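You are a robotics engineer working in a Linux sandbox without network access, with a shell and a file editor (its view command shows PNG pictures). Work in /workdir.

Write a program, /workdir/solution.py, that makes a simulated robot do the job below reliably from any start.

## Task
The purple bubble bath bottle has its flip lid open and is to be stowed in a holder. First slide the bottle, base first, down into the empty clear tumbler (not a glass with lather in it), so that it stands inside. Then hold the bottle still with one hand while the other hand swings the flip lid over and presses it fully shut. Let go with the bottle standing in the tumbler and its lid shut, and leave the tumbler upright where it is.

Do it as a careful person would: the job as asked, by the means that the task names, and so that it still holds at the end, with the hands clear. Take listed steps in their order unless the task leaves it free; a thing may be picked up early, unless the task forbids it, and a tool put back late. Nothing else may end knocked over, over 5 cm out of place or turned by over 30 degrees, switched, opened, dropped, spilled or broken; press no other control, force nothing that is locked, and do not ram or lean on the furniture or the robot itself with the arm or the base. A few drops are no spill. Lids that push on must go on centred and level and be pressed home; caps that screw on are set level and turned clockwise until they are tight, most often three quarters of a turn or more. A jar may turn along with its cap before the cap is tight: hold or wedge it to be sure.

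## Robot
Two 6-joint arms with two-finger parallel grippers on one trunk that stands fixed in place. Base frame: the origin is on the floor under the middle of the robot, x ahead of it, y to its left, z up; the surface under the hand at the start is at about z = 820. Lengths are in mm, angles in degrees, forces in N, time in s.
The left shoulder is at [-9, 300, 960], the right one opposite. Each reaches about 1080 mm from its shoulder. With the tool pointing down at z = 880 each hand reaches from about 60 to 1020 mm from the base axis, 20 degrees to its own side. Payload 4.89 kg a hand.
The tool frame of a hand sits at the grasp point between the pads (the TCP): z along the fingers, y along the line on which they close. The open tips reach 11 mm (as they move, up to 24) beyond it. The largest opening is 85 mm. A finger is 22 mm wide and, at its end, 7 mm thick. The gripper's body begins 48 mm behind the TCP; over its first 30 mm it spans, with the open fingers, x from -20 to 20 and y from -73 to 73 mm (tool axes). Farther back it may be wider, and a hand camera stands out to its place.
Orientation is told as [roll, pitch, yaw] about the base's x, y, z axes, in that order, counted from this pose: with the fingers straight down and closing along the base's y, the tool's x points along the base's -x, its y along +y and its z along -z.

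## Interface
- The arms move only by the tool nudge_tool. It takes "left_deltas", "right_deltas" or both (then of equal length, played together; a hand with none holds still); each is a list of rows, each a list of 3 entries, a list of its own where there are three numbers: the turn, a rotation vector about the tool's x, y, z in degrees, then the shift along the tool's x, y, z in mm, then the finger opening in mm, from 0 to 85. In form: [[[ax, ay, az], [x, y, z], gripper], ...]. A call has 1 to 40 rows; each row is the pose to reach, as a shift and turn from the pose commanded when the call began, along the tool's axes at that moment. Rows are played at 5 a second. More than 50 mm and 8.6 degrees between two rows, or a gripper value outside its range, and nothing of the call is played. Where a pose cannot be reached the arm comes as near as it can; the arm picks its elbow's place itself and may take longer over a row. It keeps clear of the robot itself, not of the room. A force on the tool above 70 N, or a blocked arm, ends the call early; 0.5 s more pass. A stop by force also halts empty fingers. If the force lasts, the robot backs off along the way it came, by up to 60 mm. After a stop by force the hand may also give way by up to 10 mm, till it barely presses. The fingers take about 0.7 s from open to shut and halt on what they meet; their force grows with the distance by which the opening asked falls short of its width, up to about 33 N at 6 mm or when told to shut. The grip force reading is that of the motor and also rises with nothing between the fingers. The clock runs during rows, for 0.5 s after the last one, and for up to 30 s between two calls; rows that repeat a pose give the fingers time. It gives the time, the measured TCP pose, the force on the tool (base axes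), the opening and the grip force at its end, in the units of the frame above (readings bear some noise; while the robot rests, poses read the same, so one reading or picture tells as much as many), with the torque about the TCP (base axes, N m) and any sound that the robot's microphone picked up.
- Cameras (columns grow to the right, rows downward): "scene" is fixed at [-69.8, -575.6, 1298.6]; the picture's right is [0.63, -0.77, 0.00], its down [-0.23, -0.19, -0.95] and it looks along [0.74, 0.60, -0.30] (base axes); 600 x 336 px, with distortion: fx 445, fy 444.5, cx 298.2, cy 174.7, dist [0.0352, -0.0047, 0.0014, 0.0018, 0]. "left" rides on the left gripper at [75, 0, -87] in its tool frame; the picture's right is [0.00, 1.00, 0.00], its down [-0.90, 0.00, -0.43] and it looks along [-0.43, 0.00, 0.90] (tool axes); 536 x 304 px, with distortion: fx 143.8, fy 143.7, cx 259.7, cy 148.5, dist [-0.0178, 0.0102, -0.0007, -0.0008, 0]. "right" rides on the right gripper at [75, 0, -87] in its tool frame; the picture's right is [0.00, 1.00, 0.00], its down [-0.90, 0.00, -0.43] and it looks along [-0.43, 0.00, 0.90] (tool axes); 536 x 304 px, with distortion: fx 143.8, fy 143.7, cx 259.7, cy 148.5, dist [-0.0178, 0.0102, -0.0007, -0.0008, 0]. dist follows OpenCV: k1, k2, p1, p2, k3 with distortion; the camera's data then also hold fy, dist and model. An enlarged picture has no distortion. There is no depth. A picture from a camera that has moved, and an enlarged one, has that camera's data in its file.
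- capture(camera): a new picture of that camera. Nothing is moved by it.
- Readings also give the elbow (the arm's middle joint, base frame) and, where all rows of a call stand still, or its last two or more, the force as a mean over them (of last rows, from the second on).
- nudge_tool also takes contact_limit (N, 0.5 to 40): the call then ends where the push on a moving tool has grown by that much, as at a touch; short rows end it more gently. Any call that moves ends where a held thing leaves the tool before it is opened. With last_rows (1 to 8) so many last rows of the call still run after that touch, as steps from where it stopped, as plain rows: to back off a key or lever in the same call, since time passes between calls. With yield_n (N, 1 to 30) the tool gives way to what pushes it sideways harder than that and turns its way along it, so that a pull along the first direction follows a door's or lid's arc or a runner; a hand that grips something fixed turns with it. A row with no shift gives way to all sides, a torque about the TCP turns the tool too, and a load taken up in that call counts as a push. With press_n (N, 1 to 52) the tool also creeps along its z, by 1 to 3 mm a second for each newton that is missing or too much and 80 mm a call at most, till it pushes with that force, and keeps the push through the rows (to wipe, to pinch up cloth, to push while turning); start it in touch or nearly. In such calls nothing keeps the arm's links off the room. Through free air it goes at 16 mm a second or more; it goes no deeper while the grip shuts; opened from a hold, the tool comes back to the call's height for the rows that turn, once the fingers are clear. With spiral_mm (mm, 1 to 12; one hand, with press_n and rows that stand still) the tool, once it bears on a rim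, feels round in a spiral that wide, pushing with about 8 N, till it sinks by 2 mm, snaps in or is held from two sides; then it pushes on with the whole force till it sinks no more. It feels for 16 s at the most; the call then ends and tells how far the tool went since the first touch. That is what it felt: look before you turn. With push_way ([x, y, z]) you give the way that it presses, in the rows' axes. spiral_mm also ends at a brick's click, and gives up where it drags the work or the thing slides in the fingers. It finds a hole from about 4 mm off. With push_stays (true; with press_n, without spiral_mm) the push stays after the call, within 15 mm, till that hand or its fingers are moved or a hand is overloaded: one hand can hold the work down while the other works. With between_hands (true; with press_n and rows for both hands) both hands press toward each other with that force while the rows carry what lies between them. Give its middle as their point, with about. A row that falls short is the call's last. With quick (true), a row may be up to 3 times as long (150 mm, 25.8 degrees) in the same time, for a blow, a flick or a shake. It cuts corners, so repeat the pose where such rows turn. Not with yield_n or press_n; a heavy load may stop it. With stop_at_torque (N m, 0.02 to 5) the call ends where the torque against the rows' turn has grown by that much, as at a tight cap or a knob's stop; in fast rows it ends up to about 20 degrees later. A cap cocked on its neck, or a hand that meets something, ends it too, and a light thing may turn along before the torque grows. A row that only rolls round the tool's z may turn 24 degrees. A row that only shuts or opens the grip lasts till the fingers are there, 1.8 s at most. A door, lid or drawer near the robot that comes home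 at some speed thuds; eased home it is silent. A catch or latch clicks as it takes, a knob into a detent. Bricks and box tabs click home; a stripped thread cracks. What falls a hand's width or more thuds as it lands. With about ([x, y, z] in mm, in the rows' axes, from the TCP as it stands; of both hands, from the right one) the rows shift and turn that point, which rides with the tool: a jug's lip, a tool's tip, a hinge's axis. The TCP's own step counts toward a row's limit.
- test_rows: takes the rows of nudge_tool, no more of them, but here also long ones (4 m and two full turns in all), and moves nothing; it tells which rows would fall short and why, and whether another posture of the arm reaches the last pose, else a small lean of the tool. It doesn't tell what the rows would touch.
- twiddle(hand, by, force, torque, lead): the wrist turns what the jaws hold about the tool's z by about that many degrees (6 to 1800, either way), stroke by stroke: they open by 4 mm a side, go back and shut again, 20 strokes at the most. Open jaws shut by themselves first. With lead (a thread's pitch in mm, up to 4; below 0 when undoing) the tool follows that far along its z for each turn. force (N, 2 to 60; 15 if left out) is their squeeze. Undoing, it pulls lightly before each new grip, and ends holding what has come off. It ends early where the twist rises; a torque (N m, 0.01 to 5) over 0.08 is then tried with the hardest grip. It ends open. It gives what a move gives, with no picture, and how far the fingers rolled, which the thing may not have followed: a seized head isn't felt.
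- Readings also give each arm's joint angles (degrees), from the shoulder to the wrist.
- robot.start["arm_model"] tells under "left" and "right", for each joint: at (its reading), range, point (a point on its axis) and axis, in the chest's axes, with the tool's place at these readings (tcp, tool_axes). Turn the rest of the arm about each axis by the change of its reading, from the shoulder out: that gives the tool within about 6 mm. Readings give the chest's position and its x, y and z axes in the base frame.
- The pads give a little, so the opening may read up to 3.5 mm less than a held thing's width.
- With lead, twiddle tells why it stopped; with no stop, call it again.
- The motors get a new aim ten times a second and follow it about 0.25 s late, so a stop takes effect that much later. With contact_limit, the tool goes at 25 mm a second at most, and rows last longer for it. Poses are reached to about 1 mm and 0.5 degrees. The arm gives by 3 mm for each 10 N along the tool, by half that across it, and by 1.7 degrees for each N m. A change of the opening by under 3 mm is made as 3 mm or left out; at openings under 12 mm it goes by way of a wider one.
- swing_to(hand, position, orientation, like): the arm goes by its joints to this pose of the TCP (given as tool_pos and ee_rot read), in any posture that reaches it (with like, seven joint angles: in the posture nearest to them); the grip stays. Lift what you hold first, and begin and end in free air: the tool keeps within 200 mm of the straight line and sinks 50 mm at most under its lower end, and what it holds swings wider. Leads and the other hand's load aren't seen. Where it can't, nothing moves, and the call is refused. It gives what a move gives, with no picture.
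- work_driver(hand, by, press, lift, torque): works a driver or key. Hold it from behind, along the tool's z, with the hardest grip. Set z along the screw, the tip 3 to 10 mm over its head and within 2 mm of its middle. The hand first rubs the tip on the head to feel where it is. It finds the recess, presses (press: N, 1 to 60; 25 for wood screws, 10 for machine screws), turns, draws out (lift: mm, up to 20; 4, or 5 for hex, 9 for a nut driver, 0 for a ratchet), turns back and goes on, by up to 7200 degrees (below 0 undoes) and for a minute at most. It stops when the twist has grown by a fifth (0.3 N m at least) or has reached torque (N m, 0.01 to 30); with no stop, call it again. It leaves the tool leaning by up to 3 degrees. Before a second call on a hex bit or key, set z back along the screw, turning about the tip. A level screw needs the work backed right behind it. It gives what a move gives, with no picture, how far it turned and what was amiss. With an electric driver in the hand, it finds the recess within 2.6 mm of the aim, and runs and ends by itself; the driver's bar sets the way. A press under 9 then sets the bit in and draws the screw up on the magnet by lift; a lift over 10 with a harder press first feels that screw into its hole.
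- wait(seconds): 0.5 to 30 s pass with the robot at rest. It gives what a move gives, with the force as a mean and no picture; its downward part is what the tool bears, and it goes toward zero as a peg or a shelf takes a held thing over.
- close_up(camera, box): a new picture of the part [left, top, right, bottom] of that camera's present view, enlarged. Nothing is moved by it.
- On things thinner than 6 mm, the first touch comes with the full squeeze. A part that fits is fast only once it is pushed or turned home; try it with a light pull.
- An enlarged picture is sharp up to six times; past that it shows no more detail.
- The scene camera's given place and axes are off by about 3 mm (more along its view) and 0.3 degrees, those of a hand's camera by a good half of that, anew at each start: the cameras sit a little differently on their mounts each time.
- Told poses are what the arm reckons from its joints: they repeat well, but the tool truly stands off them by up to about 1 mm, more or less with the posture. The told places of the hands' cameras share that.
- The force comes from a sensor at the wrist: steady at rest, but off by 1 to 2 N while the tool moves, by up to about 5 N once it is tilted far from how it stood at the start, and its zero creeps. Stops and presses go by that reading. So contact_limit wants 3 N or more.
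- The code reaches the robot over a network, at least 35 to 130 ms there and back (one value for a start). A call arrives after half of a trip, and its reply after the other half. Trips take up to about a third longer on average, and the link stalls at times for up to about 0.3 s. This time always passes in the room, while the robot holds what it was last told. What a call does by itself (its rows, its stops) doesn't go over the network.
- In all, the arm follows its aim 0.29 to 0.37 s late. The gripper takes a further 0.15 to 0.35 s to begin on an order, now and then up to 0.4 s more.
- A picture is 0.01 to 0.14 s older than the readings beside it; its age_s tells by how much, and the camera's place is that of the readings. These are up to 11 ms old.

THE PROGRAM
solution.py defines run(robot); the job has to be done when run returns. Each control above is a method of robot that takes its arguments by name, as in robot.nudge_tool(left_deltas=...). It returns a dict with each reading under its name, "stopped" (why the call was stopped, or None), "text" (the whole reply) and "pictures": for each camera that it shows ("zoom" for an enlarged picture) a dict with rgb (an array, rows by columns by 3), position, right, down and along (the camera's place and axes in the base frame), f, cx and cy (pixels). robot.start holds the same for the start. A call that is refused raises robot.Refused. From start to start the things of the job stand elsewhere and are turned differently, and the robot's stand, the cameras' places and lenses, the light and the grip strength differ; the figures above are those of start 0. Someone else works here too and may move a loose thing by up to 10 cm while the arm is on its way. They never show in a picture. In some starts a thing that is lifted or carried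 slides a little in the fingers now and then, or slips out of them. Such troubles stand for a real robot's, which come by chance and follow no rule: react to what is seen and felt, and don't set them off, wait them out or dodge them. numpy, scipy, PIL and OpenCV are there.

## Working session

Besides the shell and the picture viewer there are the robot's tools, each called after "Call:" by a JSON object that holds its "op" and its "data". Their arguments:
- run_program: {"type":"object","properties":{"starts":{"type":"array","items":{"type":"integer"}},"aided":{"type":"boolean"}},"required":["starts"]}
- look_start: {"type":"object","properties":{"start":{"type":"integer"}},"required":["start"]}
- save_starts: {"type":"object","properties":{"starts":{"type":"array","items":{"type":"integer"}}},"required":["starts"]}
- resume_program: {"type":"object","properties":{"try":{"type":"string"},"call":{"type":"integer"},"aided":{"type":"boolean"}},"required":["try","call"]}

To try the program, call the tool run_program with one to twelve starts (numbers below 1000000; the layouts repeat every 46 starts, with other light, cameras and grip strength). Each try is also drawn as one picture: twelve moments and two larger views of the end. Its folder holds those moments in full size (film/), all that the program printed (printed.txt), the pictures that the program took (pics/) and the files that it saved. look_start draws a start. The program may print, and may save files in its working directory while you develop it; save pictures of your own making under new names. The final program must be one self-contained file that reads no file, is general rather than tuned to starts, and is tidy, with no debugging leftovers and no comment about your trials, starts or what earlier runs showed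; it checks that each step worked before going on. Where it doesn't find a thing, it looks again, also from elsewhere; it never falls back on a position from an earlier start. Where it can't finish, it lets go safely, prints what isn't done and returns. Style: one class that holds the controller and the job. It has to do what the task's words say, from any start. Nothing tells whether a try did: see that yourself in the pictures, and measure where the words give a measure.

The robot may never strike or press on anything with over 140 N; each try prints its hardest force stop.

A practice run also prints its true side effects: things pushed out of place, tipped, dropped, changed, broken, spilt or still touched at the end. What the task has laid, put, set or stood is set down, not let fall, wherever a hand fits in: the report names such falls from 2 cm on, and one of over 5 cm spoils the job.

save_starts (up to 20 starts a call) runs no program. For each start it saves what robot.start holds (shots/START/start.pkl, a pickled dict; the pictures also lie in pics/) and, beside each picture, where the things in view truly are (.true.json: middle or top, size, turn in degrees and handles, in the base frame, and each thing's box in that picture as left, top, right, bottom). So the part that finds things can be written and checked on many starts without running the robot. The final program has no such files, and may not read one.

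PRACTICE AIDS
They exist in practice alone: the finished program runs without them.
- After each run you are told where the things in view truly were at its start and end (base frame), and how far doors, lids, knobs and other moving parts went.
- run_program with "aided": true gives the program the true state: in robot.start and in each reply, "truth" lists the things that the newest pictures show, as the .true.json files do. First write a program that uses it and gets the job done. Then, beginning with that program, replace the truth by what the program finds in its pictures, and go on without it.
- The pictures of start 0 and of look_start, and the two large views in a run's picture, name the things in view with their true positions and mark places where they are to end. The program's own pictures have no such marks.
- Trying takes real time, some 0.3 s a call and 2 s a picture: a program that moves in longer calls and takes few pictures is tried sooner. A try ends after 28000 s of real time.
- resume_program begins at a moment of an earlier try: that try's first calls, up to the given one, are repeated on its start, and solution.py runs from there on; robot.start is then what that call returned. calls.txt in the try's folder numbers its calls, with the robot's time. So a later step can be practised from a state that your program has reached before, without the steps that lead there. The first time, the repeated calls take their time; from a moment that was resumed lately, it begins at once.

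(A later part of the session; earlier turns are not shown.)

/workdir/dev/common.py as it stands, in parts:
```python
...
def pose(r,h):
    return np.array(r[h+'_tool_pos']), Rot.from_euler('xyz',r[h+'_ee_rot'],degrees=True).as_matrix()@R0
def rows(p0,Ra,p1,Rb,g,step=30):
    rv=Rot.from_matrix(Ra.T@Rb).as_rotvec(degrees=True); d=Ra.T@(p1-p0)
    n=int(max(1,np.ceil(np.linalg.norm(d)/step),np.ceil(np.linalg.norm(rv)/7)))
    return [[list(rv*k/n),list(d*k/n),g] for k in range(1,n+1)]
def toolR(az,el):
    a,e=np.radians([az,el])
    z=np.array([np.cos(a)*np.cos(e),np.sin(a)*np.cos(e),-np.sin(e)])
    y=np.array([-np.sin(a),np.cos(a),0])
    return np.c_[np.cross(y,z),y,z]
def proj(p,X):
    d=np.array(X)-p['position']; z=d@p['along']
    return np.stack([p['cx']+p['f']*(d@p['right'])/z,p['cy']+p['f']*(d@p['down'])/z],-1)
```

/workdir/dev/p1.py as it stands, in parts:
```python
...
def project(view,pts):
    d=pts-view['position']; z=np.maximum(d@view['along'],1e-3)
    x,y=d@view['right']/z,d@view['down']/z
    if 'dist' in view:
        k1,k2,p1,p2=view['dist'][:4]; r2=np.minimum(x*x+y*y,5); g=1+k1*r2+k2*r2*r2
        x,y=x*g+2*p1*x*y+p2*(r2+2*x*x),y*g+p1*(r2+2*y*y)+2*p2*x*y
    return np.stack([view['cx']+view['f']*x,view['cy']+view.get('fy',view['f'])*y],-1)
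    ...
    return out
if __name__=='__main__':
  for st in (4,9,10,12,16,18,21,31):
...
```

```bash
cd /workdir && cat solution.py dev/rect.py dev/mont.py dev/summ.py; ls view; ls runs/013_start4 runs/007_start29 runs/007_start29/pics | head -100; python -c "
import pickle
V,T=pickle.load(open('runs/013_start4/out.pkl','rb'))
for k,v in T.items(): print(k,v)
print(V[0].keys(),V[4].keys())
"
```

```text
import numpy as np, pickle, time, os
from scipy.spatial.transform import Rotation as Rot
R0=np.diag([-1.,1,-1])
def pose(r,h):
    return np.array(r[h+'_tool_pos']), Rot.from_euler('xyz',r[h+'_ee_rot'],degrees=True).as_matrix()@R0
def rows(p0,Ra,p1,Rb,g,step=30):
    rv=Rot.from_matrix(Ra.T@Rb).as_rotvec(degrees=True); d=Ra.T@(p1-p0)
    n=int(max(1,np.ceil(np.linalg.norm(d)/step),np.ceil(np.linalg.norm(rv)/7)))
    return [[list(rv*k/n),list(d*k/n),g] for k in range(1,n+1)]
def toolR(az,el):
    a,e=np.radians([az,el])
    z=np.array([np.cos(a)*np.cos(e),np.sin(a)*np.cos(e),-np.sin(e)])
    y=np.array([-np.sin(a),np.cos(a),0])
    return np.c_[np.cross(y,z),y,z]
def proj(p,X):
    d=np.array(X)-p['position']; z=d@p['along']
    return np.stack([p['cx']+p['f']*(d@p['right'])/z,p['cy']+p['f']*(d@p['down'])/z],-1)
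UP=np.array([0,0,1.])
def ik(s,p,R):
    B=np.array([60,-420.*s,960]); z=R[:,2]; d=p-242*z-B
    rr=np.hypot(d[0],d[1])
    if rr<140: return None
    phi=np.arctan2(d[1],d[0])-np.arcsin(s*134/rr)
    u=np.array([np.cos(phi),np.sin(phi),0]); n=np.array([-u[1],u[0],0])
    a=np.cross(z,n); a/=np.linalg.norm(a)
    P=d-100*a; r,h=P@u,P[2]
    c=(r*r+h*h-425**2-392**2)/(2*425*392)
    if abs(c)>1: return None
    q4=np.arccos(c); q2=np.arctan2(r,h)-np.arctan2(392*np.sin(q4),425+392*c)
    q5=q2+q4+np.pi/2-np.arctan2(a@u,a[2]); q5=(q5+np.radians(76.5))%(2*np.pi)-np.radians(76.5)
    q6=np.arccos(s*z@n); q7=s*np.arctan2(np.cross(-a,R[:,0])@z,-a@R[:,0])
    return np.degrees([s*phi,q2,q4,q5,q6,q7])
LO=np.array([-170,-95,15,-60,15,-165]);HI=np.array([170,112,158,266,165,165])
def ok(s,p,R):
    q=ik(s,p,R); return q is not None and (q>LO).all() and (q<HI).all()
def run(robot):
    r=robot.start; views=[dict(r['pictures'][c],cam=c) for c in r['pictures']]; TR={}
    def upd(r):
        for t in r.get('truth',[]): TR[t['name']]=t
    upd(r)
    for x,y,z,el in ((400,230,1250,85),(400,330,1250,75),(500,330,1250,65),(500,200,1250,70),(600,170,1230,65),(600,290,1230,60)):
        kw={}
        for h,s in(('left',1),('right',-1)):
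            p,R=pose(r,h); kw[h]=(p,R,np.array([x,s*y,z]),toolR(0,el))
        n=max(len(rows(*a,85,step=45)) for a in kw.values()); d={}
        for h,a in kw.items():
            l=rows(*a,85)[-1]; d[h+'_deltas']=[[list(np.array(l[0])*k/n),list(np.array(l[1])*k/n),85] for k in range(1,n+1)]
        r=robot.nudge_tool(**d)
        if r['stopped']: print(r['stopped'])
        for h in kw:
            c=robot.capture(camera=h); upd(c); views.append(dict(c['pictures'][h],cam=h,tool=pose(r,h)))
    c=robot.capture(camera='scene'); upd(c); views.append(dict(c['pictures']['scene'],cam='scene'))
    pickle.dump((views,TR),open('out.pkl','wb'))
import sys; sys.path.insert(0,'/workdir/dev')
from common import *
import cv2
def rectify(z,C,w,h0,h1,S,gamma=0.6):
    d=(C-z['position'])*[1,1,0]; d/=np.linalg.norm(d); ax=np.array([d[1],-d[0],0])
    a,b=np.meshgrid(np.arange(-w*S,w*S)/S,np.arange(h1*S,h0*S,-1)/S)
    X=C+a[...,None]*ax+b[...,None]*np.array([0,0,1.])
    uv=proj(z,X).astype(np.float32)
    im=cv2.remap((255*(z['rgb'][:,:,::-1]/255.)**gamma).astype(np.uint8),uv[...,0],uv[...,1],cv2.INTER_CUBIC)
    for t in range(-40,41,5):
        for s in range(0,h1,10): cv2.circle(im,(int((t+w)*S),int((h1-s)*S)),1,(0,255,255) if t%10 else (0,0,255),-1)
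    for s in range(0,h1,20): cv2.putText(im,str(s),(0,int((h1-s)*S)+4),0,0.4,(0,255,0))
    return im
import pickle,sys,numpy as np,cv2
cam=sys.argv[1]; ids=[int(x) for x in sys.argv[3:]]
ims=[]
for i in ids:
    s=pickle.load(open(f'shots/{i}/start.pkl','rb'))
    im=s['pictures'][cam]['rgb'][:,:,::-1].copy()
    cv2.putText(im,str(i),(5,20),0,0.7,(0,255,255),2)
    ims.append(im)
while len(ims)%3: ims.append(ims[0]*0)
cv2.imwrite(sys.argv[2],np.vstack([np.hstack(ims[i:i+3]) for i in range(0,len(ims),3)]))
import pickle,json,glob,os,sys,numpy as np
ids=sorted(int(x) for x in os.listdir('shots'))
names=set()
for i in ids:
    s=pickle.load(open(f'shots/{i}/start.pkl','rb'))
    th={}
    for c in('scene','left','right'):
        for t in json.load(open(f'shots/{i}/pics/000_{c}.true.json'))['things']:
            th.setdefault(t['name'],dict(t,cams=[]))['cams'].append(c[0])
    names|=set(th)
    b=th['bubble bath bottle'];t=th['spare tumbler'];l=th['bubble bath bottle flip lid']
    g=lambda n:[int(x) for x in th[n]['centre'][:2]] if n in th else None
    print(i,'B',g('bubble bath bottle'),int(b['yaw']),''.join(b['cams']),'T',g('spare tumbler'),''.join(t['cams']),'d',int(np.hypot(*(np.array(b['centre'])-t['centre'])[:2])),l['now'],'deo',g('lid'),'wb',g('white lid'), {tuple(b['size']),tuple(t['size'])}=={(68.,42.,175.),(80.,78.,92.)})
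print(names)
a.png
m0.png
m1.png
m2.png
runs/007_start29:
calls.txt
film
film.png
out.pkl
pics
printed.txt
solution.py

runs/007_start29/pics:
000_left.json
000_left.png
000_right.json
000_right.png
000_scene.json
000_scene.png
004_left.json
004_left.png
005_zoom.json
005_zoom.png
007_left.json
007_left.png
008_zoom.json
008_zoom.png
009_zoom.json
009_zoom.png
011_left.json
011_left.png
014_left.json
014_left.png
016_left.json
016_left.png
017_zoom.json
017_zoom.png
019_left.json
019_left.png
020_zoom.json
020_zoom.png
023_left.json
023_left.png
024_zoom.json
024_zoom.png
026_left.json
026_left.png
027_zoom.json
027_zoom.png
030_right.json
030_right.png
031_zoom.json
031_zoom.png
033_left.json
033_left.png
036_left.json
036_left.png
038_left.json
038_left.png
040_right.json
040_right.png
041_zoom.json
041_zoom.png
042_left.json
042_left.png
043_zoom.json
043_zoom.png
047_left.json
047_left.png
048_zoom.json
048_zoom.png
049_zoom.json
049_zoom.png

runs/013_start4:
calls.txt
film
film.png
out.pkl
pics
printed.txt
solution.py
bubble bath bottle {'name': 'bubble bath bottle', 'centre': [689.0, -155.0, 908.0], 'size': [68.0, 42.0, 175.0], 'yaw': 141.0, 'tilt': 0, 'foot_top_z': [820.0, 995.0]}
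spare tumbler {'name': 'spare tumbler', 'centre': [390.0, -420.0, 866.0], 'size': [80.0, 78.0, 92.0], 'yaw': 16.0, 'tilt': 0, 'foot_top_z': [820.0, 912.0]}
bubble bath bottle flip lid {'name': 'bubble bath bottle flip lid', 'centre': [670.0, -178.0, 1014.0], 'handles': [[667.0, -181.0, 1035.0]], 'moves': 'turns', 'axis': [0.77, -0.64, 0.0], 'pivot': [676.0, -170.0, 997.0], 'now': 110.0, 'shut_open': [0.0, 150.0]}
wall cabinet mirror door {'name': 'wall cabinet mirror door', 'centre': [762.0, 634.0, 1429.0], 'handles': [[855.0, 496.0, 1220.0]], 'moves': 'turns', 'axis': [0.0, 0.0, -1.0], 'pivot': [608.0, 777.0, 1430.0], 'now': 0.0, 'shut_open': [0.0, 105.0]}
lid {'name': 'lid', 'centre': [738.0, 60.0, 964.0], 'size': [48.0, 48.0, 43.0], 'yaw': -135.0, 'tilt': 0, 'foot_top_z': [943.0, 986.0]}
white lid {'name': 'white lid', 'centre': [870.0, -170.0, 1030.0], 'size': [32.0, 32.0, 13.0], 'yaw': -105.0, 'tilt': 0, 'foot_top_z': [1023.0, 1036.0]}
deodorant can {'name': 'deodorant can', 'centre': [738.0, 60.0, 897.0], 'size': [48.0, 48.0, 154.0], 'yaw': -135.0, 'tilt': 0, 'foot_top_z': [820.0, 974.0]}
water bottle {'name': 'water bottle', 'centre': [870.0, -170.0, 926.0], 'size': [64.0, 64.0, 213.0], 'yaw': -105.0, 'tilt': 0, 'foot_top_z': [820.0, 1033.0]}
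dish soap pump {'name': 'dish soap pump', 'centre': [970.0, -194.0, 991.0], 'handles': [[976.0, -191.0, 1006.0]], 'moves': 'slides', 'axis': [0.0, 0.0, -1.0], 'now': -0.0, 'shut_open': [0.0, 15.0]}
dict_keys(['position', 'right', 'down', 'along', 'f', 'cx', 'cy', 'fy', 'dist', 'model', 'age_s', 'rgb', 'cam']) dict_keys(['position', 'right', 'down', 'along', 'f', 'cx', 'cy', 'fy', 'dist', 'model', 'age_s', 'rgb', 'cam', 'tool'])
```

View /workdir/start0/pics/000_scene.png

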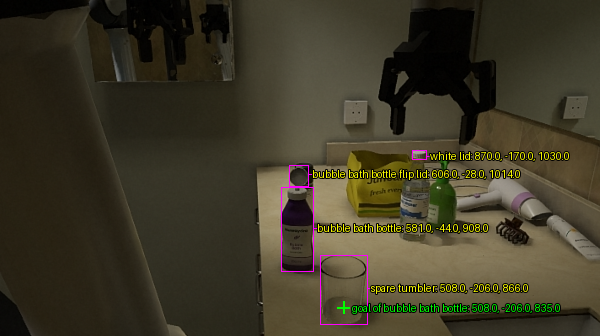

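```bash
cd /workdir && python -c "
import pickle,numpy as np,cv2
V,T=pickle.load(open('runs/013_start16/out.pkl','rb'))
g=lambda im:(255*(im[:,:,::-1]/255.)**0.7).astype(np.uint8)
ims=[g(v['rgb']) for v in V if v['cam']!='scene'][2:]
cv2.imwrite('view/a.png',np.vstack([np.hstack(ims[i:i+2]) for i in (0,4,10)]))
D=pickle.load(open('runs/007_start29/out.pkl','rb'))
Z=[cv2.putText(g(z['rgb']),d['tag'],(5,20),0,0.7,(0,255,255),2) for d in D for z in d['zooms']]
print(len(Z),[z.shape for z in Z][:2])
Z=[cv2.resize(z,(536,306)) for z in Z]
while len(Z)%3: Z.append(Z[0]*0)
cv2.imwrite('view/m0.png',np.vstack([np.hstack(Z[i:i+3]) for i in range(0,len(Z),3)]))
for i in range(34):
    s=pickle.load(open(f'shots/{i}/start.pkl','rb'))
    print(i,s['chest position'],s['left_tool_pos'],s['right_tool_pos'],s['left_ee_rot'],s['right_ee_rot']) if i%4==0 else 0
print(s['arm_model']['left'])
"
```

```text
12 [(306, 536, 3), (306, 536, 3)]
0 [0.1, 0.2, 960.0] [379.1, 82.4, 1261.3] [491.8, -346.6, 1173.5] [-0.1, -0.1, 0.0] [0.1, -0.2, 0.0]
4 [-0.1, -0.1, 960.0] [386.1, 42.9, 1268.2] [430.8, -358.2, 1248.0] [0.0, -0.2, -0.1] [0.0, 0.0, 0.0]
8 [-0.1, -0.1, 960.1] [494.0, 537.1, 1178.0] [387.5, 6.7, 1228.3] [-0.1, 0.1, -0.1] [0.0, 0.1, 0.0]
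12 [-0.1, -0.1, 959.9] [384.8, 407.5, 1235.3] [386.7, -33.7, 1235.2] [0.0, 0.0, 0.0] [0.0, 0.0, 0.0]
16 [-0.0, 0.0, 960.0] [319.9, 793.0, 1197.1] [383.3, 60.6, 1145.1] [0.0, 0.0, 0.0] [-0.1, 0.0, 0.1]
20 [0.0, 0.1, 959.8] [438.2, 182.3, 1246.2] [553.9, -256.7, 1180.6] [0.0, 0.1, 0.0] [0.0, 0.0, 0.0]
24 [0.1, -0.0, 960.0] [537.7, 343.8, 1168.9] [446.7, -159.2, 1242.7] [0.0, -0.1, 0.0] [0.0, 0.0, 0.0]
28 [-0.2, -0.0, 959.8] [468.6, 308.0, 1237.7] [532.5, -175.6, 1181.7] [0.0, 0.0, 0.0] [0.0, -0.1, 0.0]
32 [0.1, -0.1, 959.7] [388.7, -3.1, 1219.5] [484.4, -467.1, 1244.7] [-0.1, 0.0, 0.1] [0.0, 0.0, 0.0]
{'at': [-34.72, -1.83, 0.0, 88.28, 86.46, 90.01, -34.72], 'range': [[-170.0, 170.0], [-95.0, 112.0], [0.0, 0.0], [2.0, 164.0], [-66.0, 273.0], [-170.0, 170.0], [-175.0, 175.0]], 'point': [[60.0, 420.0, 0.0], [138.6, 306.6, 0.0], [138.6, 306.6, 0.0], [52.8, 406.5, 424.8], [374.4, 629.3, 449.1], [446.7, 524.9, 449.1], [528.9, 581.9, 349.1]], 'axis': [[0.0, 0.0, -1.0], [-0.5695, 0.822, 0.0], [0.0, 0.0, 0.0], [-0.5695, 0.822, 0.0], [0.5695, -0.822, 0.0], [0.822, 0.5695, 0.0002], [0.0, -0.0003, 1.0]], 'slides': [False, False, False, False, False, False, False], 'tcp': [528.9, 582.0, 207.1], 'tool_axes': [[-1.0, 0.0, 0.0], [0.0, 1.0, 0.0003], [0.0, 0.0003, -1.0]]}
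```

View /workdir/view/a.png

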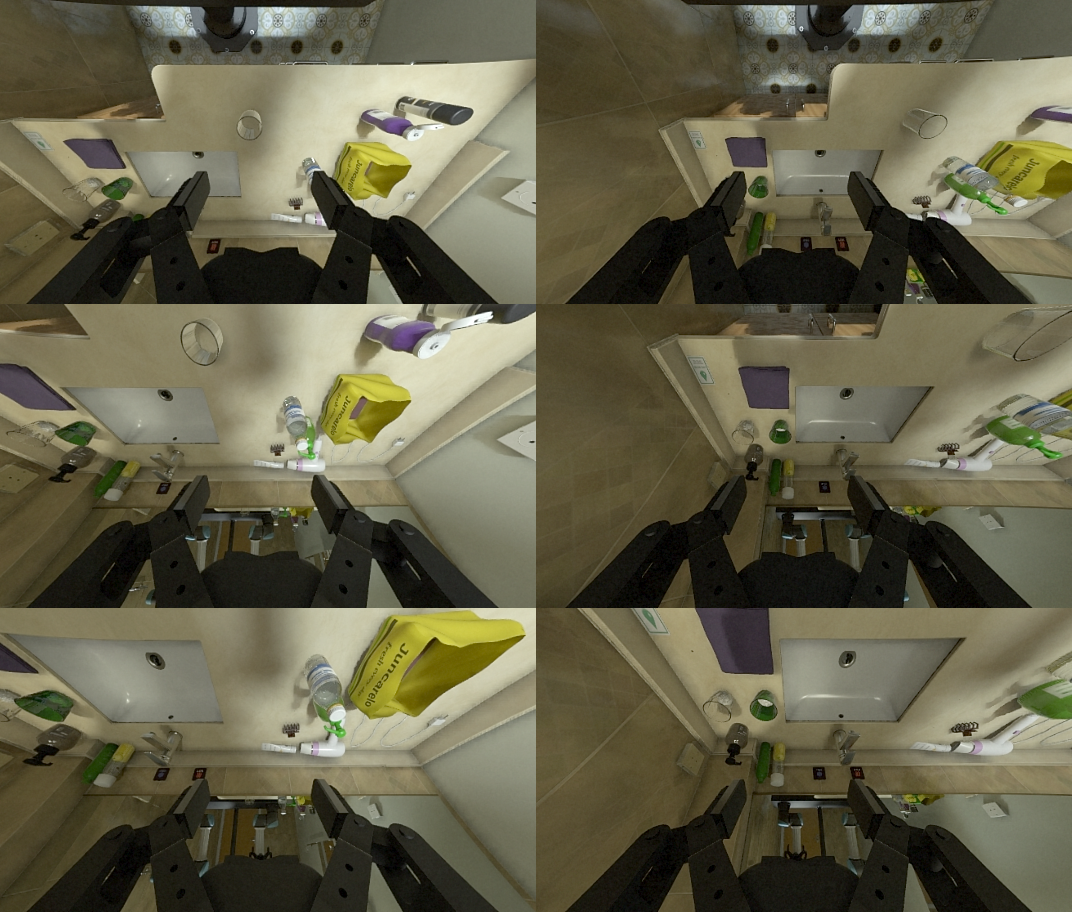

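View /workdir/view/m0.png

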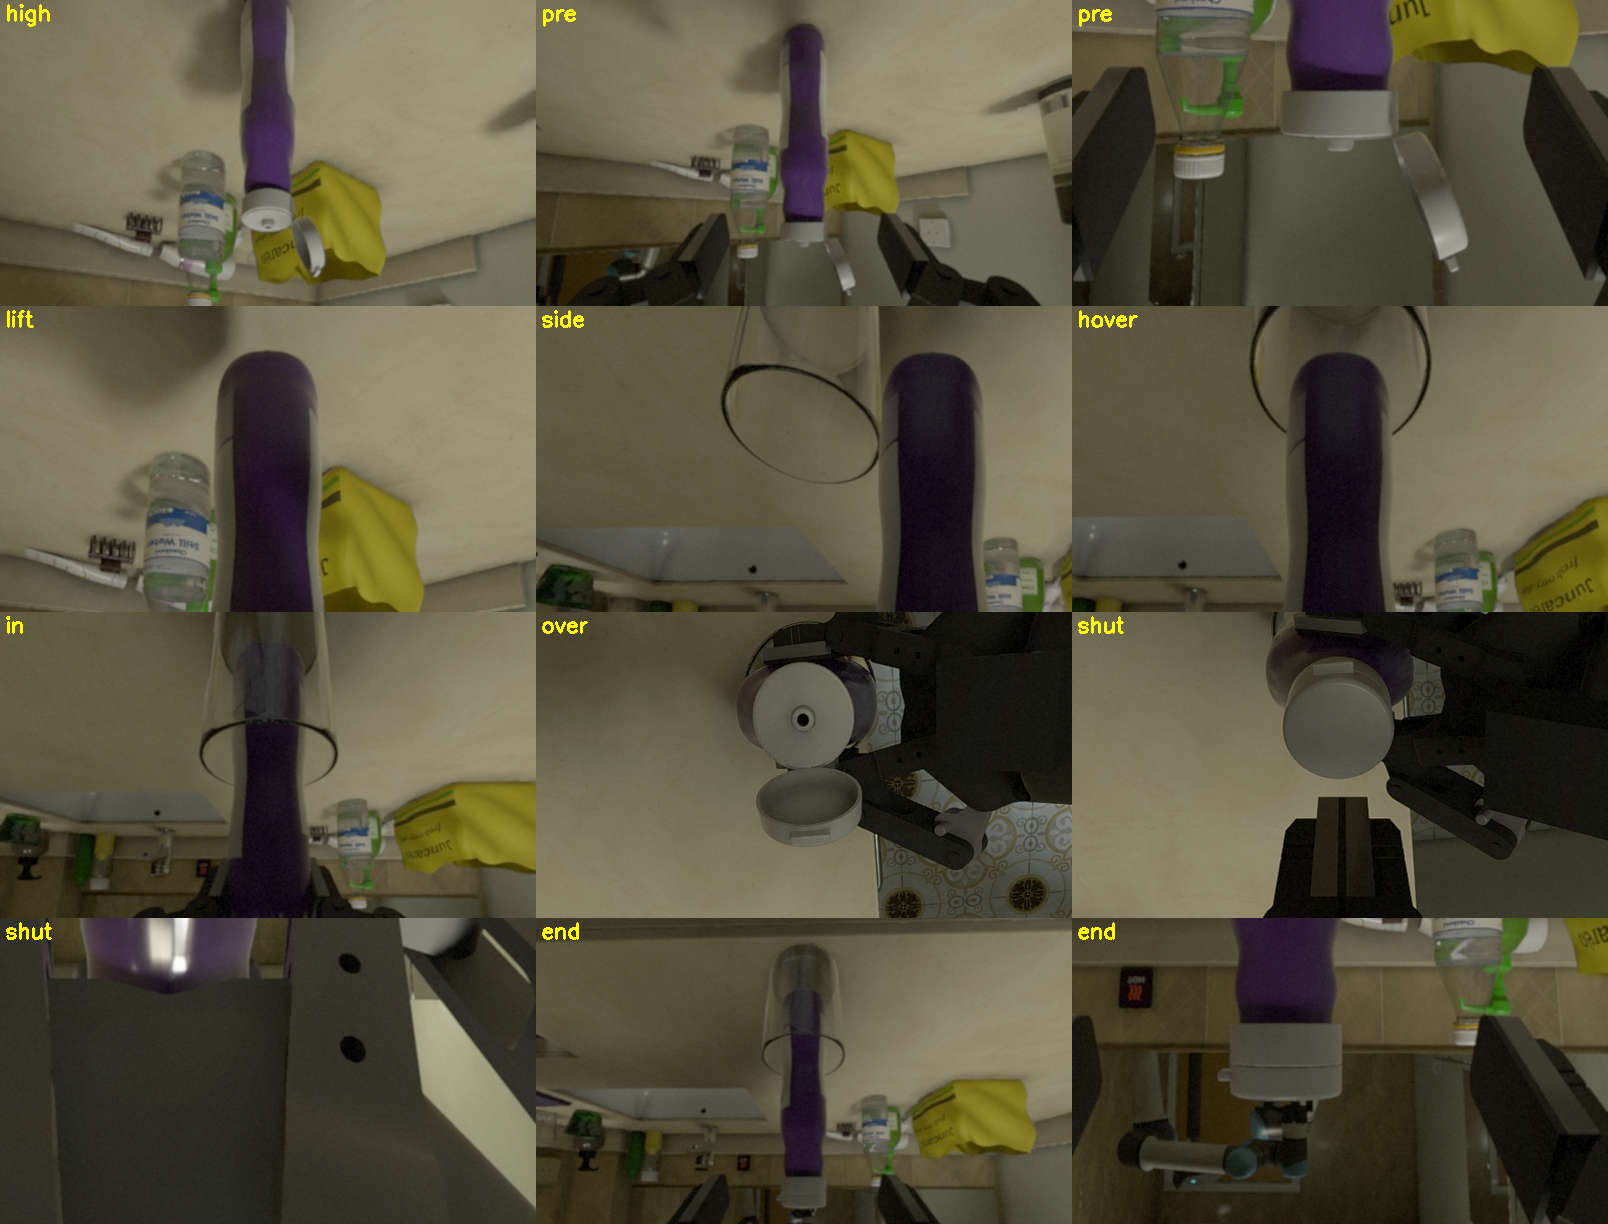

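```bash
cd /workdir && python - <<'E'
import json,numpy as np
for i in range(34):
    th={}
    for c in('scene','left','right'):
        for t in json.load(open(f'shots/{i}/pics/000_{c}.true.json'))['things']: th[t['name']]=t
    b=th['bubble bath bottle'];t=th['spare tumbler']; d=th.get('wall cabinet mirror door'); w=th.get('water bottle'); de=th.get('deodorant can')
    f=lambda x:[int(v) for v in x[:2]] if x else None
    print(i,'B',f(b['centre']),int(b['yaw']),'T',f(t['centre']),'door',f(d and d['pivot']),f(d and d['centre']),'wb',f(w and w['centre']),'deo',f(de and de['centre']))
E
cat > dev/collect.py <<'E'
def run(robot):
    r=robot.start; views=[dict(r['pictures'][c],cam=c) for c in r['pictures']]; TR={}; zooms=[]
    def upd(r):
        for t in r.get('truth',[]): TR[t['name']]=t
    upd(r)
    def zoom(cam,pc,pts,tag):
        if ((pts-pc['position'])@pc['along']).min()<40: return
        uv=proj(pc,pts); H,W=pc['rgb'].shape[:2]; lo,hi=uv.min(0),uv.max(0); c=(lo+hi)/2
        if not(0<c[0]<W and 0<c[1]<H): return
        half=np.maximum((hi-lo)/2+4,26)
        box=[int(v) for v in np.clip(np.r_[c-half,c+half],0,[W,H,W,H])]
        try: z=robot.close_up(camera=cam,box=box)
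        except robot.Refused as e: print(e); return
        upd(z); zooms.append(dict(z['pictures']['zoom'],cam=cam,tag=tag,truth=dict(TR)))
    cube=np.array([[x,y,z] for x in(-1,1) for y in(-1,1) for z in(-1,1)])
    def both(cam,pc):
        zoom(cam,pc,np.array(TR['bubble bath bottle']['centre'])+[0,0,20]+cube*[45,45,115],'B')
        zoom(cam,pc,np.array(TR['spare tumbler']['centre'])+cube*[45,45,50],'T')
    for k,(x,y,z,el) in enumerate(((360,320,1250,90),(420,190,1250,90),(520,320,1250,88),(600,170,1250,85),(700,240,1240,75))):
        kw={}
        for h,s in(('left',1),('right',-1)):
            p,R=pose(r,h); kw[h]=(p,R,np.array([x,s*y,z]),toolR(0,el))
        n=max(len(rows(*a,0,step=45)) for a in kw.values()); d={}
        for h,a in kw.items():
            l=rows(*a,0)[-1]; d[h+'_deltas']=[[list(np.array(l[0])*k/n),list(np.array(l[1])*k/n),0] for k in range(1,n+1)]
        r=robot.nudge_tool(**d)
        if r['stopped']: print(r['stopped'])
        for h in kw:
            c=robot.capture(camera=h); upd(c); views.append(dict(c['pictures'][h],cam=h,tool=pose(r,h)))
            if k in(1,2): both(h,views[-1])
    c=robot.capture(camera='scene'); upd(c); views.append(dict(c['pictures']['scene'],cam='scene')); both('scene',views[-1])
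    pickle.dump((views,TR,zooms),open('out.pkl','wb'))
E
cat dev/common.py dev/kin_body.py dev/collect.py > solution.py
```

```text
0 B [581, -44] -57 T [508, -206] door None None wb None deo None
1 B [825, 131] -149 T [559, -97] door None None wb None deo [819, 241]
2 B [759, -57] 3 T [508, -223] door None None wb [870, -170] deo None
3 B [794, 241] -134 T [513, -125] door None None wb None deo None
4 B [689, -155] 141 T [390, -420] door None None wb None deo None
5 B [372, 472] -45 T [354, 284] door None None wb [685, 495] deo [395, 750]
6 B [840, 58] 127 T [510, -112] door None None wb [834, -205] deo None
7 B [572, -279] 37 T [522, -158] door None None wb None deo None
8 B [573, 330] -177 T [430, 405] door None None wb [685, 495] deo [430, 661]
9 B [644, -35] 163 T [537, -283] door None None wb None deo None
10 B [903, 61] -54 T [843, -52] door [181, 579] [391, 587] wb None deo [780, 160]
11 B [687, -68] -124 T [405, -274] door None None wb None deo None
12 B [415, 169] 49 T [366, 21] door None None wb [685, 445] deo [430, 585]
13 B [873, 67] 61 T [608, -222] door None None wb None deo None
14 B [735, -98] -109 T [409, -253] door None None wb None deo None
15 B [899, 93] 158 T [588, 11] door None None wb [870, -170] deo None
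16 B [471, 633] 97 T [488, 199] door [-169, 929] [41, 937] wb None deo [430, 731]
17 B [817, -78] -66 T [679, 0] door None None wb None deo None
18 B [563, 324] -8 T [552, 428] door None None wb [685, 495] deo [430, 661]
19 B [653, -85] -99 T [767, 0] door None None wb None deo None
20 B [829, -16] -70 T [483, -242] door None None wb [870, -170] deo None
21 B [926, 52] 94 T [762, -15] door None None wb None deo None
22 B [678, -158] -5 T [753, 12] door None None wb None deo None
23 B [844, 231] 63 T [740, -113] door None None wb None deo None
24 B [836, 35] 166 T [853, 202] door [608, 776] [762, 634] wb None deo None
25 B [867, 28] -13 T [666, -38] door None None wb None deo None
26 B [726, 159] 27 T [530, -204] door [608, 776] [762, 634] wb None deo None
27 B [526, 555] 75 T [481, 150] door None None wb None deo [430, 638]
28 B [979, 183] 167 T [665, -93] door [573, 741] [727, 598] wb [834, -205] deo None
29 B [707, -48] -10 T [516, -55] door None None wb None deo [811, 250]
30 B [420, 445] 127 T [394, 237] door None None wb [685, 495] deo [348, 750]
31 B [910, 267] -142 T [689, 14] door [608, 777] [762, 634] wb None deo None
32 B [502, -129] -111 T [412, -397] door None None wb None deo None
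33 B [539, 613] 38 T [349, 377] door None None wb [685, 495] deo [430, 628]
```

Call:
{"op": "run_program", "data": {"starts": [2,3,10,14,16,19,23,26], "aided": true}}

```text
start 2: the program ran to its end; ended at 10 s after 26 calls; force stops 0; side effects: none; picture: runs/014_start2/film.png
truly, at the start (base frame, mm): bubble bath bottle middle [759.0, -57.0, 908.0], turned 3.0 degrees; spare tumbler middle [508.0, -223.0, 866.0], turned -145.0 degrees; bubble bath bottle flip lid middle [757.0, -27.0, 1014.0], turned to 110.0 degrees (shut 0.0, open 150.0); white lid middle [870.0, -170.0, 1030.0], turned -105.0 degrees; water bottle middle [870.0, -170.0, 926.0], turned -105.0 degrees; lid middle [742.0, 64.0, 964.0], turned -135.0 degrees
truly, at the end (base frame, mm): bubble bath bottle middle [759.0, -57.0, 908.0], turned 3.0 degrees; spare tumbler middle [508.0, -223.0, 866.0], turned -145.0 degrees; bubble bath bottle flip lid middle [757.0, -27.0, 1014.0], turned to 110.0 degrees (shut 0.0, open 150.0); white lid middle [870.0, -170.0, 1030.0], turned -105.0 degrees; lid middle [742.0, 64.0, 964.0], turned -135.0 degrees; dish soap pump middle [970.0, -194.0, 991.0], slid to -0.0 (shut 0.0, open 15.0); water bottle middle [870.0, -170.0, 926.0], turned -105.0 degrees; deodorant can middle [742.0, 64.0, 897.0], turned -135.0 degrees; wall cabinet mirror door middle [762.0, 634.0, 1429.0], turned to 0.0 degrees (shut 0.0, open 105.0)
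truly, parts that move: bubble bath bottle flip lid turns from 0 (shut) to 150 (open) degrees: 110 at the start, 110 to 110 on the way, 110 at the end; wall cabinet mirror door turns from 0 (shut) to 105 (open) degrees: 0 at the start, 0 to 0 on the way, 0 at the end; dish soap pump slides from 0 (shut) to 15 (open) mm: -0 at the start, -0 to -0 on the way, -0 at the end

start 3: the program ran to its end; ended at 10 s after 26 calls; force stops 0; side effects: none; picture: runs/014_start3/film.png
truly, at the start (base frame, mm): bubble bath bottle middle [794.0, 241.0, 908.0], turned -134.0 degrees; spare tumbler middle [513.0, -125.0, 866.0], turned -165.0 degrees; bubble bath bottle flip lid middle [815.0, 220.0, 1014.0], turned to 110.0 degrees (shut 0.0, open 150.0)
truly, at the end (base frame, mm): bubble bath bottle middle [794.0, 241.0, 908.0], turned -134.0 degrees; spare tumbler middle [513.0, -125.0, 866.0], turned -165.0 degrees; bubble bath bottle flip lid middle [815.0, 220.0, 1014.0], turned to 110.0 degrees (shut 0.0, open 150.0); white lid middle [870.0, -170.0, 1030.0], turned -105.0 degrees; lid middle [916.0, 144.0, 964.0], turned -135.0 degrees; dish soap pump middle [970.0, -194.0, 991.0], slid to -0.0 (shut 0.0, open 15.0); water bottle middle [870.0, -170.0, 926.0], turned -105.0 degrees; deodorant can middle [916.0, 144.0, 897.0], turned -135.0 degrees; wall cabinet mirror door middle [762.0, 634.0, 1429.0], turned to 0.0 degrees (shut 0.0, open 105.0)
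truly, parts that move: bubble bath bottle flip lid turns from 0 (shut) to 150 (open) degrees: 110 at the start, 110 to 110 on the way, 110 at the end; wall cabinet mirror door turns from 0 (shut) to 105 (open) degrees: 0 at the start, 0 to 0 on the way, 0 at the end; dish soap pump slides from 0 (shut) to 15 (open) mm: -0 at the start, -0 to -0 on the way, -0 at the end

start 10: the program ran to its end; ended at 11 s after 26 calls; force stops 0; side effects: none; picture: runs/014_start10/film.png
truly, at the start (base frame, mm): bubble bath bottle middle [903.0, 61.0, 908.0], turned -54.0 degrees; spare tumbler middle [843.0, -52.0, 866.0], turned 127.0 degrees; bubble bath bottle flip lid middle [927.0, 78.0, 1014.0], turned to 110.0 degrees (shut 0.0, open 150.0); lid middle [780.0, 160.0, 964.0], turned -90.0 degrees; deodorant can middle [780.0, 160.0, 897.0], turned -90.0 degrees; wall cabinet mirror door middle [391.0, 587.0, 1429.0], turned to 0.0 degrees (shut 0.0, open 105.0)
truly, at the end (base frame, mm): bubble bath bottle middle [903.0, 61.0, 908.0], turned -54.0 degrees; spare tumbler middle [843.0, -52.0, 866.0], turned 127.0 degrees; bubble bath bottle flip lid middle [927.0, 78.0, 1014.0], turned to 110.0 degrees (shut 0.0, open 150.0); lid middle [780.0, 160.0, 964.0], turned -90.0 degrees; deodorant can middle [780.0, 160.0, 897.0], turned -90.0 degrees; white lid middle [1035.0, 95.0, 1030.0], turned -60.0 degrees
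truly, parts that move: bubble bath bottle flip lid turns from 0 (shut) to 150 (open) degrees: 110 at the start, 110 to 110 on the way, 110 at the end; wall cabinet mirror door turns from 0 (shut) to 105 (open) degrees: 0 at the start, 0 to 0 on the way, 0 at the end

start 14: the program ran to its end; ended at 10 s after 26 calls; force stops 0; side effects: none; picture: runs/014_start14/film.png
truly, at the start (base frame, mm): bubble bath bottle middle [735.0, -98.0, 908.0], turned -109.0 degrees; spare tumbler middle [409.0, -253.0, 866.0], turned -116.0 degrees; bubble bath bottle flip lid middle [763.0, -108.0, 1014.0], turned to 110.0 degrees (shut 0.0, open 150.0); lid middle [821.0, 142.0, 964.0], turned -135.0 degrees
truly, at the end (base frame, mm): bubble bath bottle middle [735.0, -98.0, 908.0], turned -109.0 degrees; spare tumbler middle [409.0, -253.0, 866.0], turned -116.0 degrees; bubble bath bottle flip lid middle [763.0, -108.0, 1014.0], turned to 110.0 degrees (shut 0.0, open 150.0); white lid middle [870.0, -170.0, 1030.0], turned -105.0 degrees; lid middle [821.0, 142.0, 964.0], turned -135.0 degrees; dish soap pump middle [970.0, -194.0, 991.0], slid to -0.0 (shut 0.0, open 15.0); water bottle middle [870.0, -170.0, 926.0], turned -105.0 degrees; deodorant can middle [821.0, 142.0, 897.0], turned -135.0 degrees; wall cabinet mirror door middle [762.0, 634.0, 1429.0], turned to 0.0 degrees (shut 0.0, open 105.0)
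truly, parts that move: bubble bath bottle flip lid turns from 0 (shut) to 150 (open) degrees: 110 at the start, 110 to 110 on the way, 110 at the end; wall cabinet mirror door turns from 0 (shut) to 105 (open) degrees: 0 at the start, 0 to 0 on the way, 0 at the end; dish soap pump slides from 0 (shut) to 15 (open) mm: -0 at the start, -0 to -0 on the way, -0 at the end

start 16: the program ran to its end; ended at 12 s after 24 calls; force stops 0; side effects: none; picture: runs/014_start16/film.png
truly, at the start (base frame, mm): bubble bath bottle middle [471.0, 633.0, 908.0], turned 97.0 degrees; spare tumbler middle [488.0, 199.0, 866.0], turned -170.0 degrees; bubble bath bottle flip lid middle [442.0, 629.0, 1014.0], turned to 110.0 degrees (shut 0.0, open 150.0); lid middle [430.0, 731.0, 964.0], turned -90.0 degrees; deodorant can middle [430.0, 731.0, 897.0], turned -90.0 degrees; wall cabinet mirror door middle [41.0, 937.0, 1429.0], turned to 0.0 degrees (shut 0.0, open 105.0)
truly, at the end (base frame, mm): bubble bath bottle middle [471.0, 633.0, 908.0], turned 97.0 degrees; spare tumbler middle [488.0, 199.0, 866.0], turned -170.0 degrees; bubble bath bottle flip lid middle [442.0, 629.0, 1014.0], turned to 110.0 degrees (shut 0.0, open 150.0); white lid middle [685.0, 445.0, 1030.0], turned -60.0 degrees; dish soap pump middle [773.0, 499.0, 991.0], slid to -0.0 (shut 0.0, open 15.0); water bottle middle [685.0, 445.0, 926.0], turned -60.0 degrees; tap lever middle [959.0, -94.0, 970.0], turned to -0.0 degrees (shut 0.0, open 25.0); temperature lever middle [972.0, -94.0, 953.0], turned to -3.0 degrees (shut -45.0, open 45.0); glass middle [786.0, -391.0, 857.0], turned -80.0 degrees; mouthwash cap middle [1049.0, -368.0, 1009.0], turned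 -118.0 degrees
truly, parts that move: bubble bath bottle flip lid turns from 0 (shut) to 150 (open) degrees: 110 at the start, 110 to 110 on the way, 110 at the end; wall cabinet mirror door turns from 0 (shut) to 105 (open) degrees: 0 at the start, 0 to 0 on the way, 0 at the end; dish soap pump slides from 0 (shut) to 15 (open) mm: -0 at the start, -0 to -0 on the way, -0 at the end; tap lever turns from 0 (shut) to 25 (open) degrees: -0 at the start, -0 to -0 on the way, -0 at the end; temperature lever turns from -45 (shut) to 45 (open) degrees: -3 at the start, -3 to -3 on the way, -3 at the end

start 19: the program ran to its end; ended at 10 s after 26 calls; force stops 0; side effects: none; picture: runs/014_start19/film.png
truly, at the start (base frame, mm): bubble bath bottle middle [653.0, -85.0, 908.0], turned -99.0 degrees; spare tumbler middle [767.0, 0.0, 866.0], turned 129.0 degrees; bubble bath bottle flip lid middle [682.0, -90.0, 1014.0], turned to 110.0 degrees (shut 0.0, open 150.0); lid middle [812.0, 248.0, 964.0], turned -135.0 degrees; white lid middle [870.0, -170.0, 1030.0], turned -105.0 degrees
truly, at the end (base frame, mm): bubble bath bottle middle [653.0, -85.0, 908.0], turned -99.0 degrees; spare tumbler middle [767.0, 0.0, 866.0], turned 129.0 degrees; bubble bath bottle flip lid middle [682.0, -90.0, 1014.0], turned to 110.0 degrees (shut 0.0, open 150.0); white lid middle [870.0, -170.0, 1030.0], turned -105.0 degrees; lid middle [812.0, 248.0, 964.0], turned -135.0 degrees; dish soap pump middle [970.0, -194.0, 991.0], slid to -0.0 (shut 0.0, open 15.0); deodorant can middle [812.0, 248.0, 897.0], turned -135.0 degrees; water bottle middle [870.0, -170.0, 926.0], turned -105.0 degrees; wall cabinet mirror door middle [762.0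, 634.0, 1429.0], turned to 0.0 degrees (shut 0.0, open 105.0)
truly, parts that move: bubble bath bottle flip lid turns from 0 (shut) to 150 (open) degrees: 110 at the start, 110 to 110 on the way, 110 at the end; wall cabinet mirror door turns from 0 (shut) to 105 (open) degrees: 0 at the start, 0 to 0 on the way, 0 at the end; dish soap pump slides from 0 (shut) to 15 (open) mm: -0 at the start, -0 to -0 on the way, -0 at the end

start 23: the program ran to its end; ended at 11 s after 26 calls; force stops 0; side effects: none; picture: runs/014_start23/film.png
truly, at the start (base frame, mm): bubble bath bottle middle [844.0, 231.0, 908.0], turned 63.0 degrees; spare tumbler middle [740.0, -113.0, 866.0], turned 50.0 degrees; bubble bath bottle flip lid middle [818.0, 244.0, 1014.0], turned to 110.0 degrees (shut 0.0, open 150.0)
truly, at the end (base frame, mm): bubble bath bottle middle [844.0, 231.0, 908.0], turned 63.0 degrees; spare tumbler middle [740.0, -113.0, 866.0], turned 50.0 degrees; bubble bath bottle flip lid middle [818.0, 244.0, 1014.0], turned to 110.0 degrees (shut 0.0, open 150.0); white lid middle [870.0, -170.0, 1030.0], turned -105.0 degrees; dish soap pump middle [970.0, -194.0, 991.0], slid to -0.0 (shut 0.0, open 15.0); water bottle middle [870.0, -170.0, 926.0], turned -105.0 degrees; lid middle [991.0, 312.0, 964.0], turned -135.0 degrees; wall cabinet mirror door middle [762.0, 634.0, 1429.0], turned to 0.0 degrees (shut 0.0, open 105.0)
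truly, parts that move: bubble bath bottle flip lid turns from 0 (shut) to 150 (open) degrees: 110 at the start, 110 to 110 on the way, 110 at the end; wall cabinet mirror door turns from 0 (shut) to 105 (open) degrees: 0 at the start, 0 to 0 on the way, 0 at the end; dish soap pump slides from 0 (shut) to 15 (open) mm: -0 at the start, -0 to -0 on the way, -0 at the end

start 26: the program ran to its end; ended at 10 s after 26 calls; force stops 0; side effects: none; picture: runs/014_start26/film.png
truly, at the start (base frame, mm): bubble bath bottle middle [726.0, 159.0, 908.0], turned 27.0 degrees; spare tumbler middle [530.0, -204.0, 866.0], turned -66.0 degrees; bubble bath bottle flip lid middle [712.0, 186.0, 1014.0], turned to 110.0 degrees (shut 0.0, open 150.0); wall cabinet mirror door middle [762.0, 634.0, 1429.0], turned to 0.0 degrees (shut 0.0, open 105.0); white lid middle [870.0, -170.0, 1030.0], turned -105.0 degrees
truly, at the end (base frame, mm): bubble bath bottle middle [726.0, 159.0, 908.0], turned 27.0 degrees; spare tumbler middle [530.0, -204.0, 866.0], turned -66.0 degrees; bubble bath bottle flip lid middle [712.0, 186.0, 1014.0], turned to 110.0 degrees (shut 0.0, open 150.0); white lid middle [870.0, -170.0, 1030.0], turned -105.0 degrees; lid middle [902.0, 223.0, 964.0], turned -135.0 degrees; dish soap pump middle [970.0, -194.0, 991.0], slid to -0.0 (shut 0.0, open 15.0); water bottle middle [870.0, -170.0, 926.0], turned -105.0 degrees; deodorant can middle [902.0, 223.0, 897.0], turned -135.0 degrees; wall cabinet mirror door middle [762.0, 634.0, 1429.0], turned to 0.0 degrees (shut 0.0, open 105.0)
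truly, parts that move: bubble bath bottle flip lid turns from 0 (shut) to 150 (open) degrees: 110 at the start, 110 to 110 on the way, 110 at the end; wall cabinet mirror door turns from 0 (shut) to 105 (open) degrees: 0 at the start, 0 to 0 on the way, 0 at the end; dish soap pump slides from 0 (shut) to 15 (open) mm: -0 at the start, -0 to -0 on the way, -0 at the end
```

```bash
cd /workdir && cat > dev/st.py <<'E'
import sys; sys.path.insert(0,'/workdir/dev')
from p1 import *
from scipy.spatial import cKDTree
def rays(view,uv):
    K=np.array([[view['f'],0,view['cx']],[0,view.get('fy',view['f']),view['cy']],[0,0,1]])
    xy=cv2.undistortPoints(uv.reshape(-1,1,2).astype(np.float64),K,np.array(view.get('dist',[0.]*5))).reshape(uv.shape)
    return xy[...,:1]*view['right']+xy[...,1:]*view['down']+view['along']
def f32(v): return {k:(np.float32(x) if k in('position','right','down','along','f','fy','cx','cy','dist') else x) for k,x in v.items()}
def tex(v):
    t=np.log(cv2.GaussianBlur(v['rgb'].astype(np.float32),(0,0),0.7)+20)
    return t
def sweep(ref,others,levels):
    H,W=ref['rgb'].shape[:2]; H=int(H*0.72)
    uv=np.stack(np.meshgrid(np.arange(W),np.arange(H)),-1)
    d=rays(ref,uv[::4,::4]).astype(np.float32); h,w=d.shape[:2]
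    box=lambda a:cv2.blur(a,(7,7)); tot=lambda a:cv2.transform(a,np.ones((1,3),np.float32))
    A=ref['tex'][:H]; mA=box(A); vA=tot(box(A*A)-mA*mA)
    down=np.minimum(d[...,2],-0.05)
    up=np.float32([[.25,0,0],[0,.25,0]]); C=[]
    for z in levels:
        X=ref['position']+d*((z-ref['position'][2])/down)[...,None]; S=[]
        for o in others:
            m=cv2.warpAffine(np.clip(project(o,X),-50,999).astype(np.float32),up,(W,H),flags=cv2.INTER_LINEAR|cv2.WARP_INVERSE_MAP,borderMode=cv2.BORDER_REPLICATE)
            B=cv2.remap(o['tex'],m,None,cv2.INTER_LINEAR,borderMode=cv2.BORDER_REPLICATE); mB=box(B)
            S.append(2*tot(box(A*B)-mA*mB)/(vA+tot(box(B*B)-mB*mB)+2e-3+0.05*tot((mA-mB)**2)))
        C.append(np.sort(S,0)[-3:].mean(0))
    C=np.array(C); k=C.argmax(0); best=C.max(0)
    rival=np.where(np.abs(np.arange(len(levels))[:,None,None]-k)>4,C,-1).max(0)
    good=(best>0.65)&(best-rival>0.12)&(k>0)&(k<len(levels)-1)
    d=rays(ref,uv[good]); return ref['position']+d*((levels[k[good]]-ref['position'][2])/d[:,2])[:,None]
def cloud(V):
    V=[dict(v,tex=tex(v)) for v in V if v['cam']!='scene']; levels=np.arange(796,1110,8.); P=[]
    for v in V:
        o=sorted([u for u in V if u is not v and np.linalg.norm(u['position']-v['position'])>50],key=lambda u:np.linalg.norm(u['position']-v['position'])*(1 if u['cam']==v['cam'] else 1.3))[:4]
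        p=sweep(v,o,levels); P.append(p[(p[:,2]>845)&(np.hypot(p[:,0],p[:,1])<1250)])
    votes=lambda p:sum(cKDTree(q).query(p,distance_upper_bound=10)[0]<10 for q in P if len(q))
    allp=np.vstack(P); return allp,votes(allp)
if __name__=='__main__':
  ims=[]
  for st in [int(a) for a in sys.argv[1:]]:
    V,T,Z=pickle.load(open(f'/workdir/runs/014_start{st}/out.pkl','rb')); t=time.time()
    p,n=cloud(V); print(st,time.time()-t,len(p),(n>=2).sum(),(n>=3).sum()); pickle.dump((p,n),open(f'/workdir/dev/cloud{st}.pkl','wb'))
    im=np.zeros((550,800,3),np.uint8)
    q=p[n>=3]; q=q[np.argsort(q[:,2])]; col=cv2.applyColorMap(np.clip((q[:,2]-820),0,255).astype(np.uint8)[:,None],cv2.COLORMAP_JET)[:,0]
    px=lambda x:(int((900-x[1])/2),int((1200-x[0])/2))
    for x,c in zip(q,col): cv2.circle(im,px(x),1,c.tolist(),-1)
    for k,r in(('bubble bath bottle',34),('spare tumbler',40),('deodorant can',24),('water bottle',32)):
        if k in T: cv2.circle(im,px(T[k]['centre']),r//2,(255,255,255),1)
    cv2.putText(im,str(st),(5,20),0,0.7,(0,255,255),2); ims.append(im)
  cv2.imwrite('/workdir/view/a.png',np.vstack([np.hstack(ims[i:i+2]) for i in range(0,len(ims),2)]))
E
python dev/st.py 2 3 10 16
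```

```text
2 8.29912257194519 46913 43898 39077
3 8.317917823791504 38744 35703 30339
10 7.5159502029418945 16571 14966 12354
16 7.727220058441162 73888 69852 63134
```

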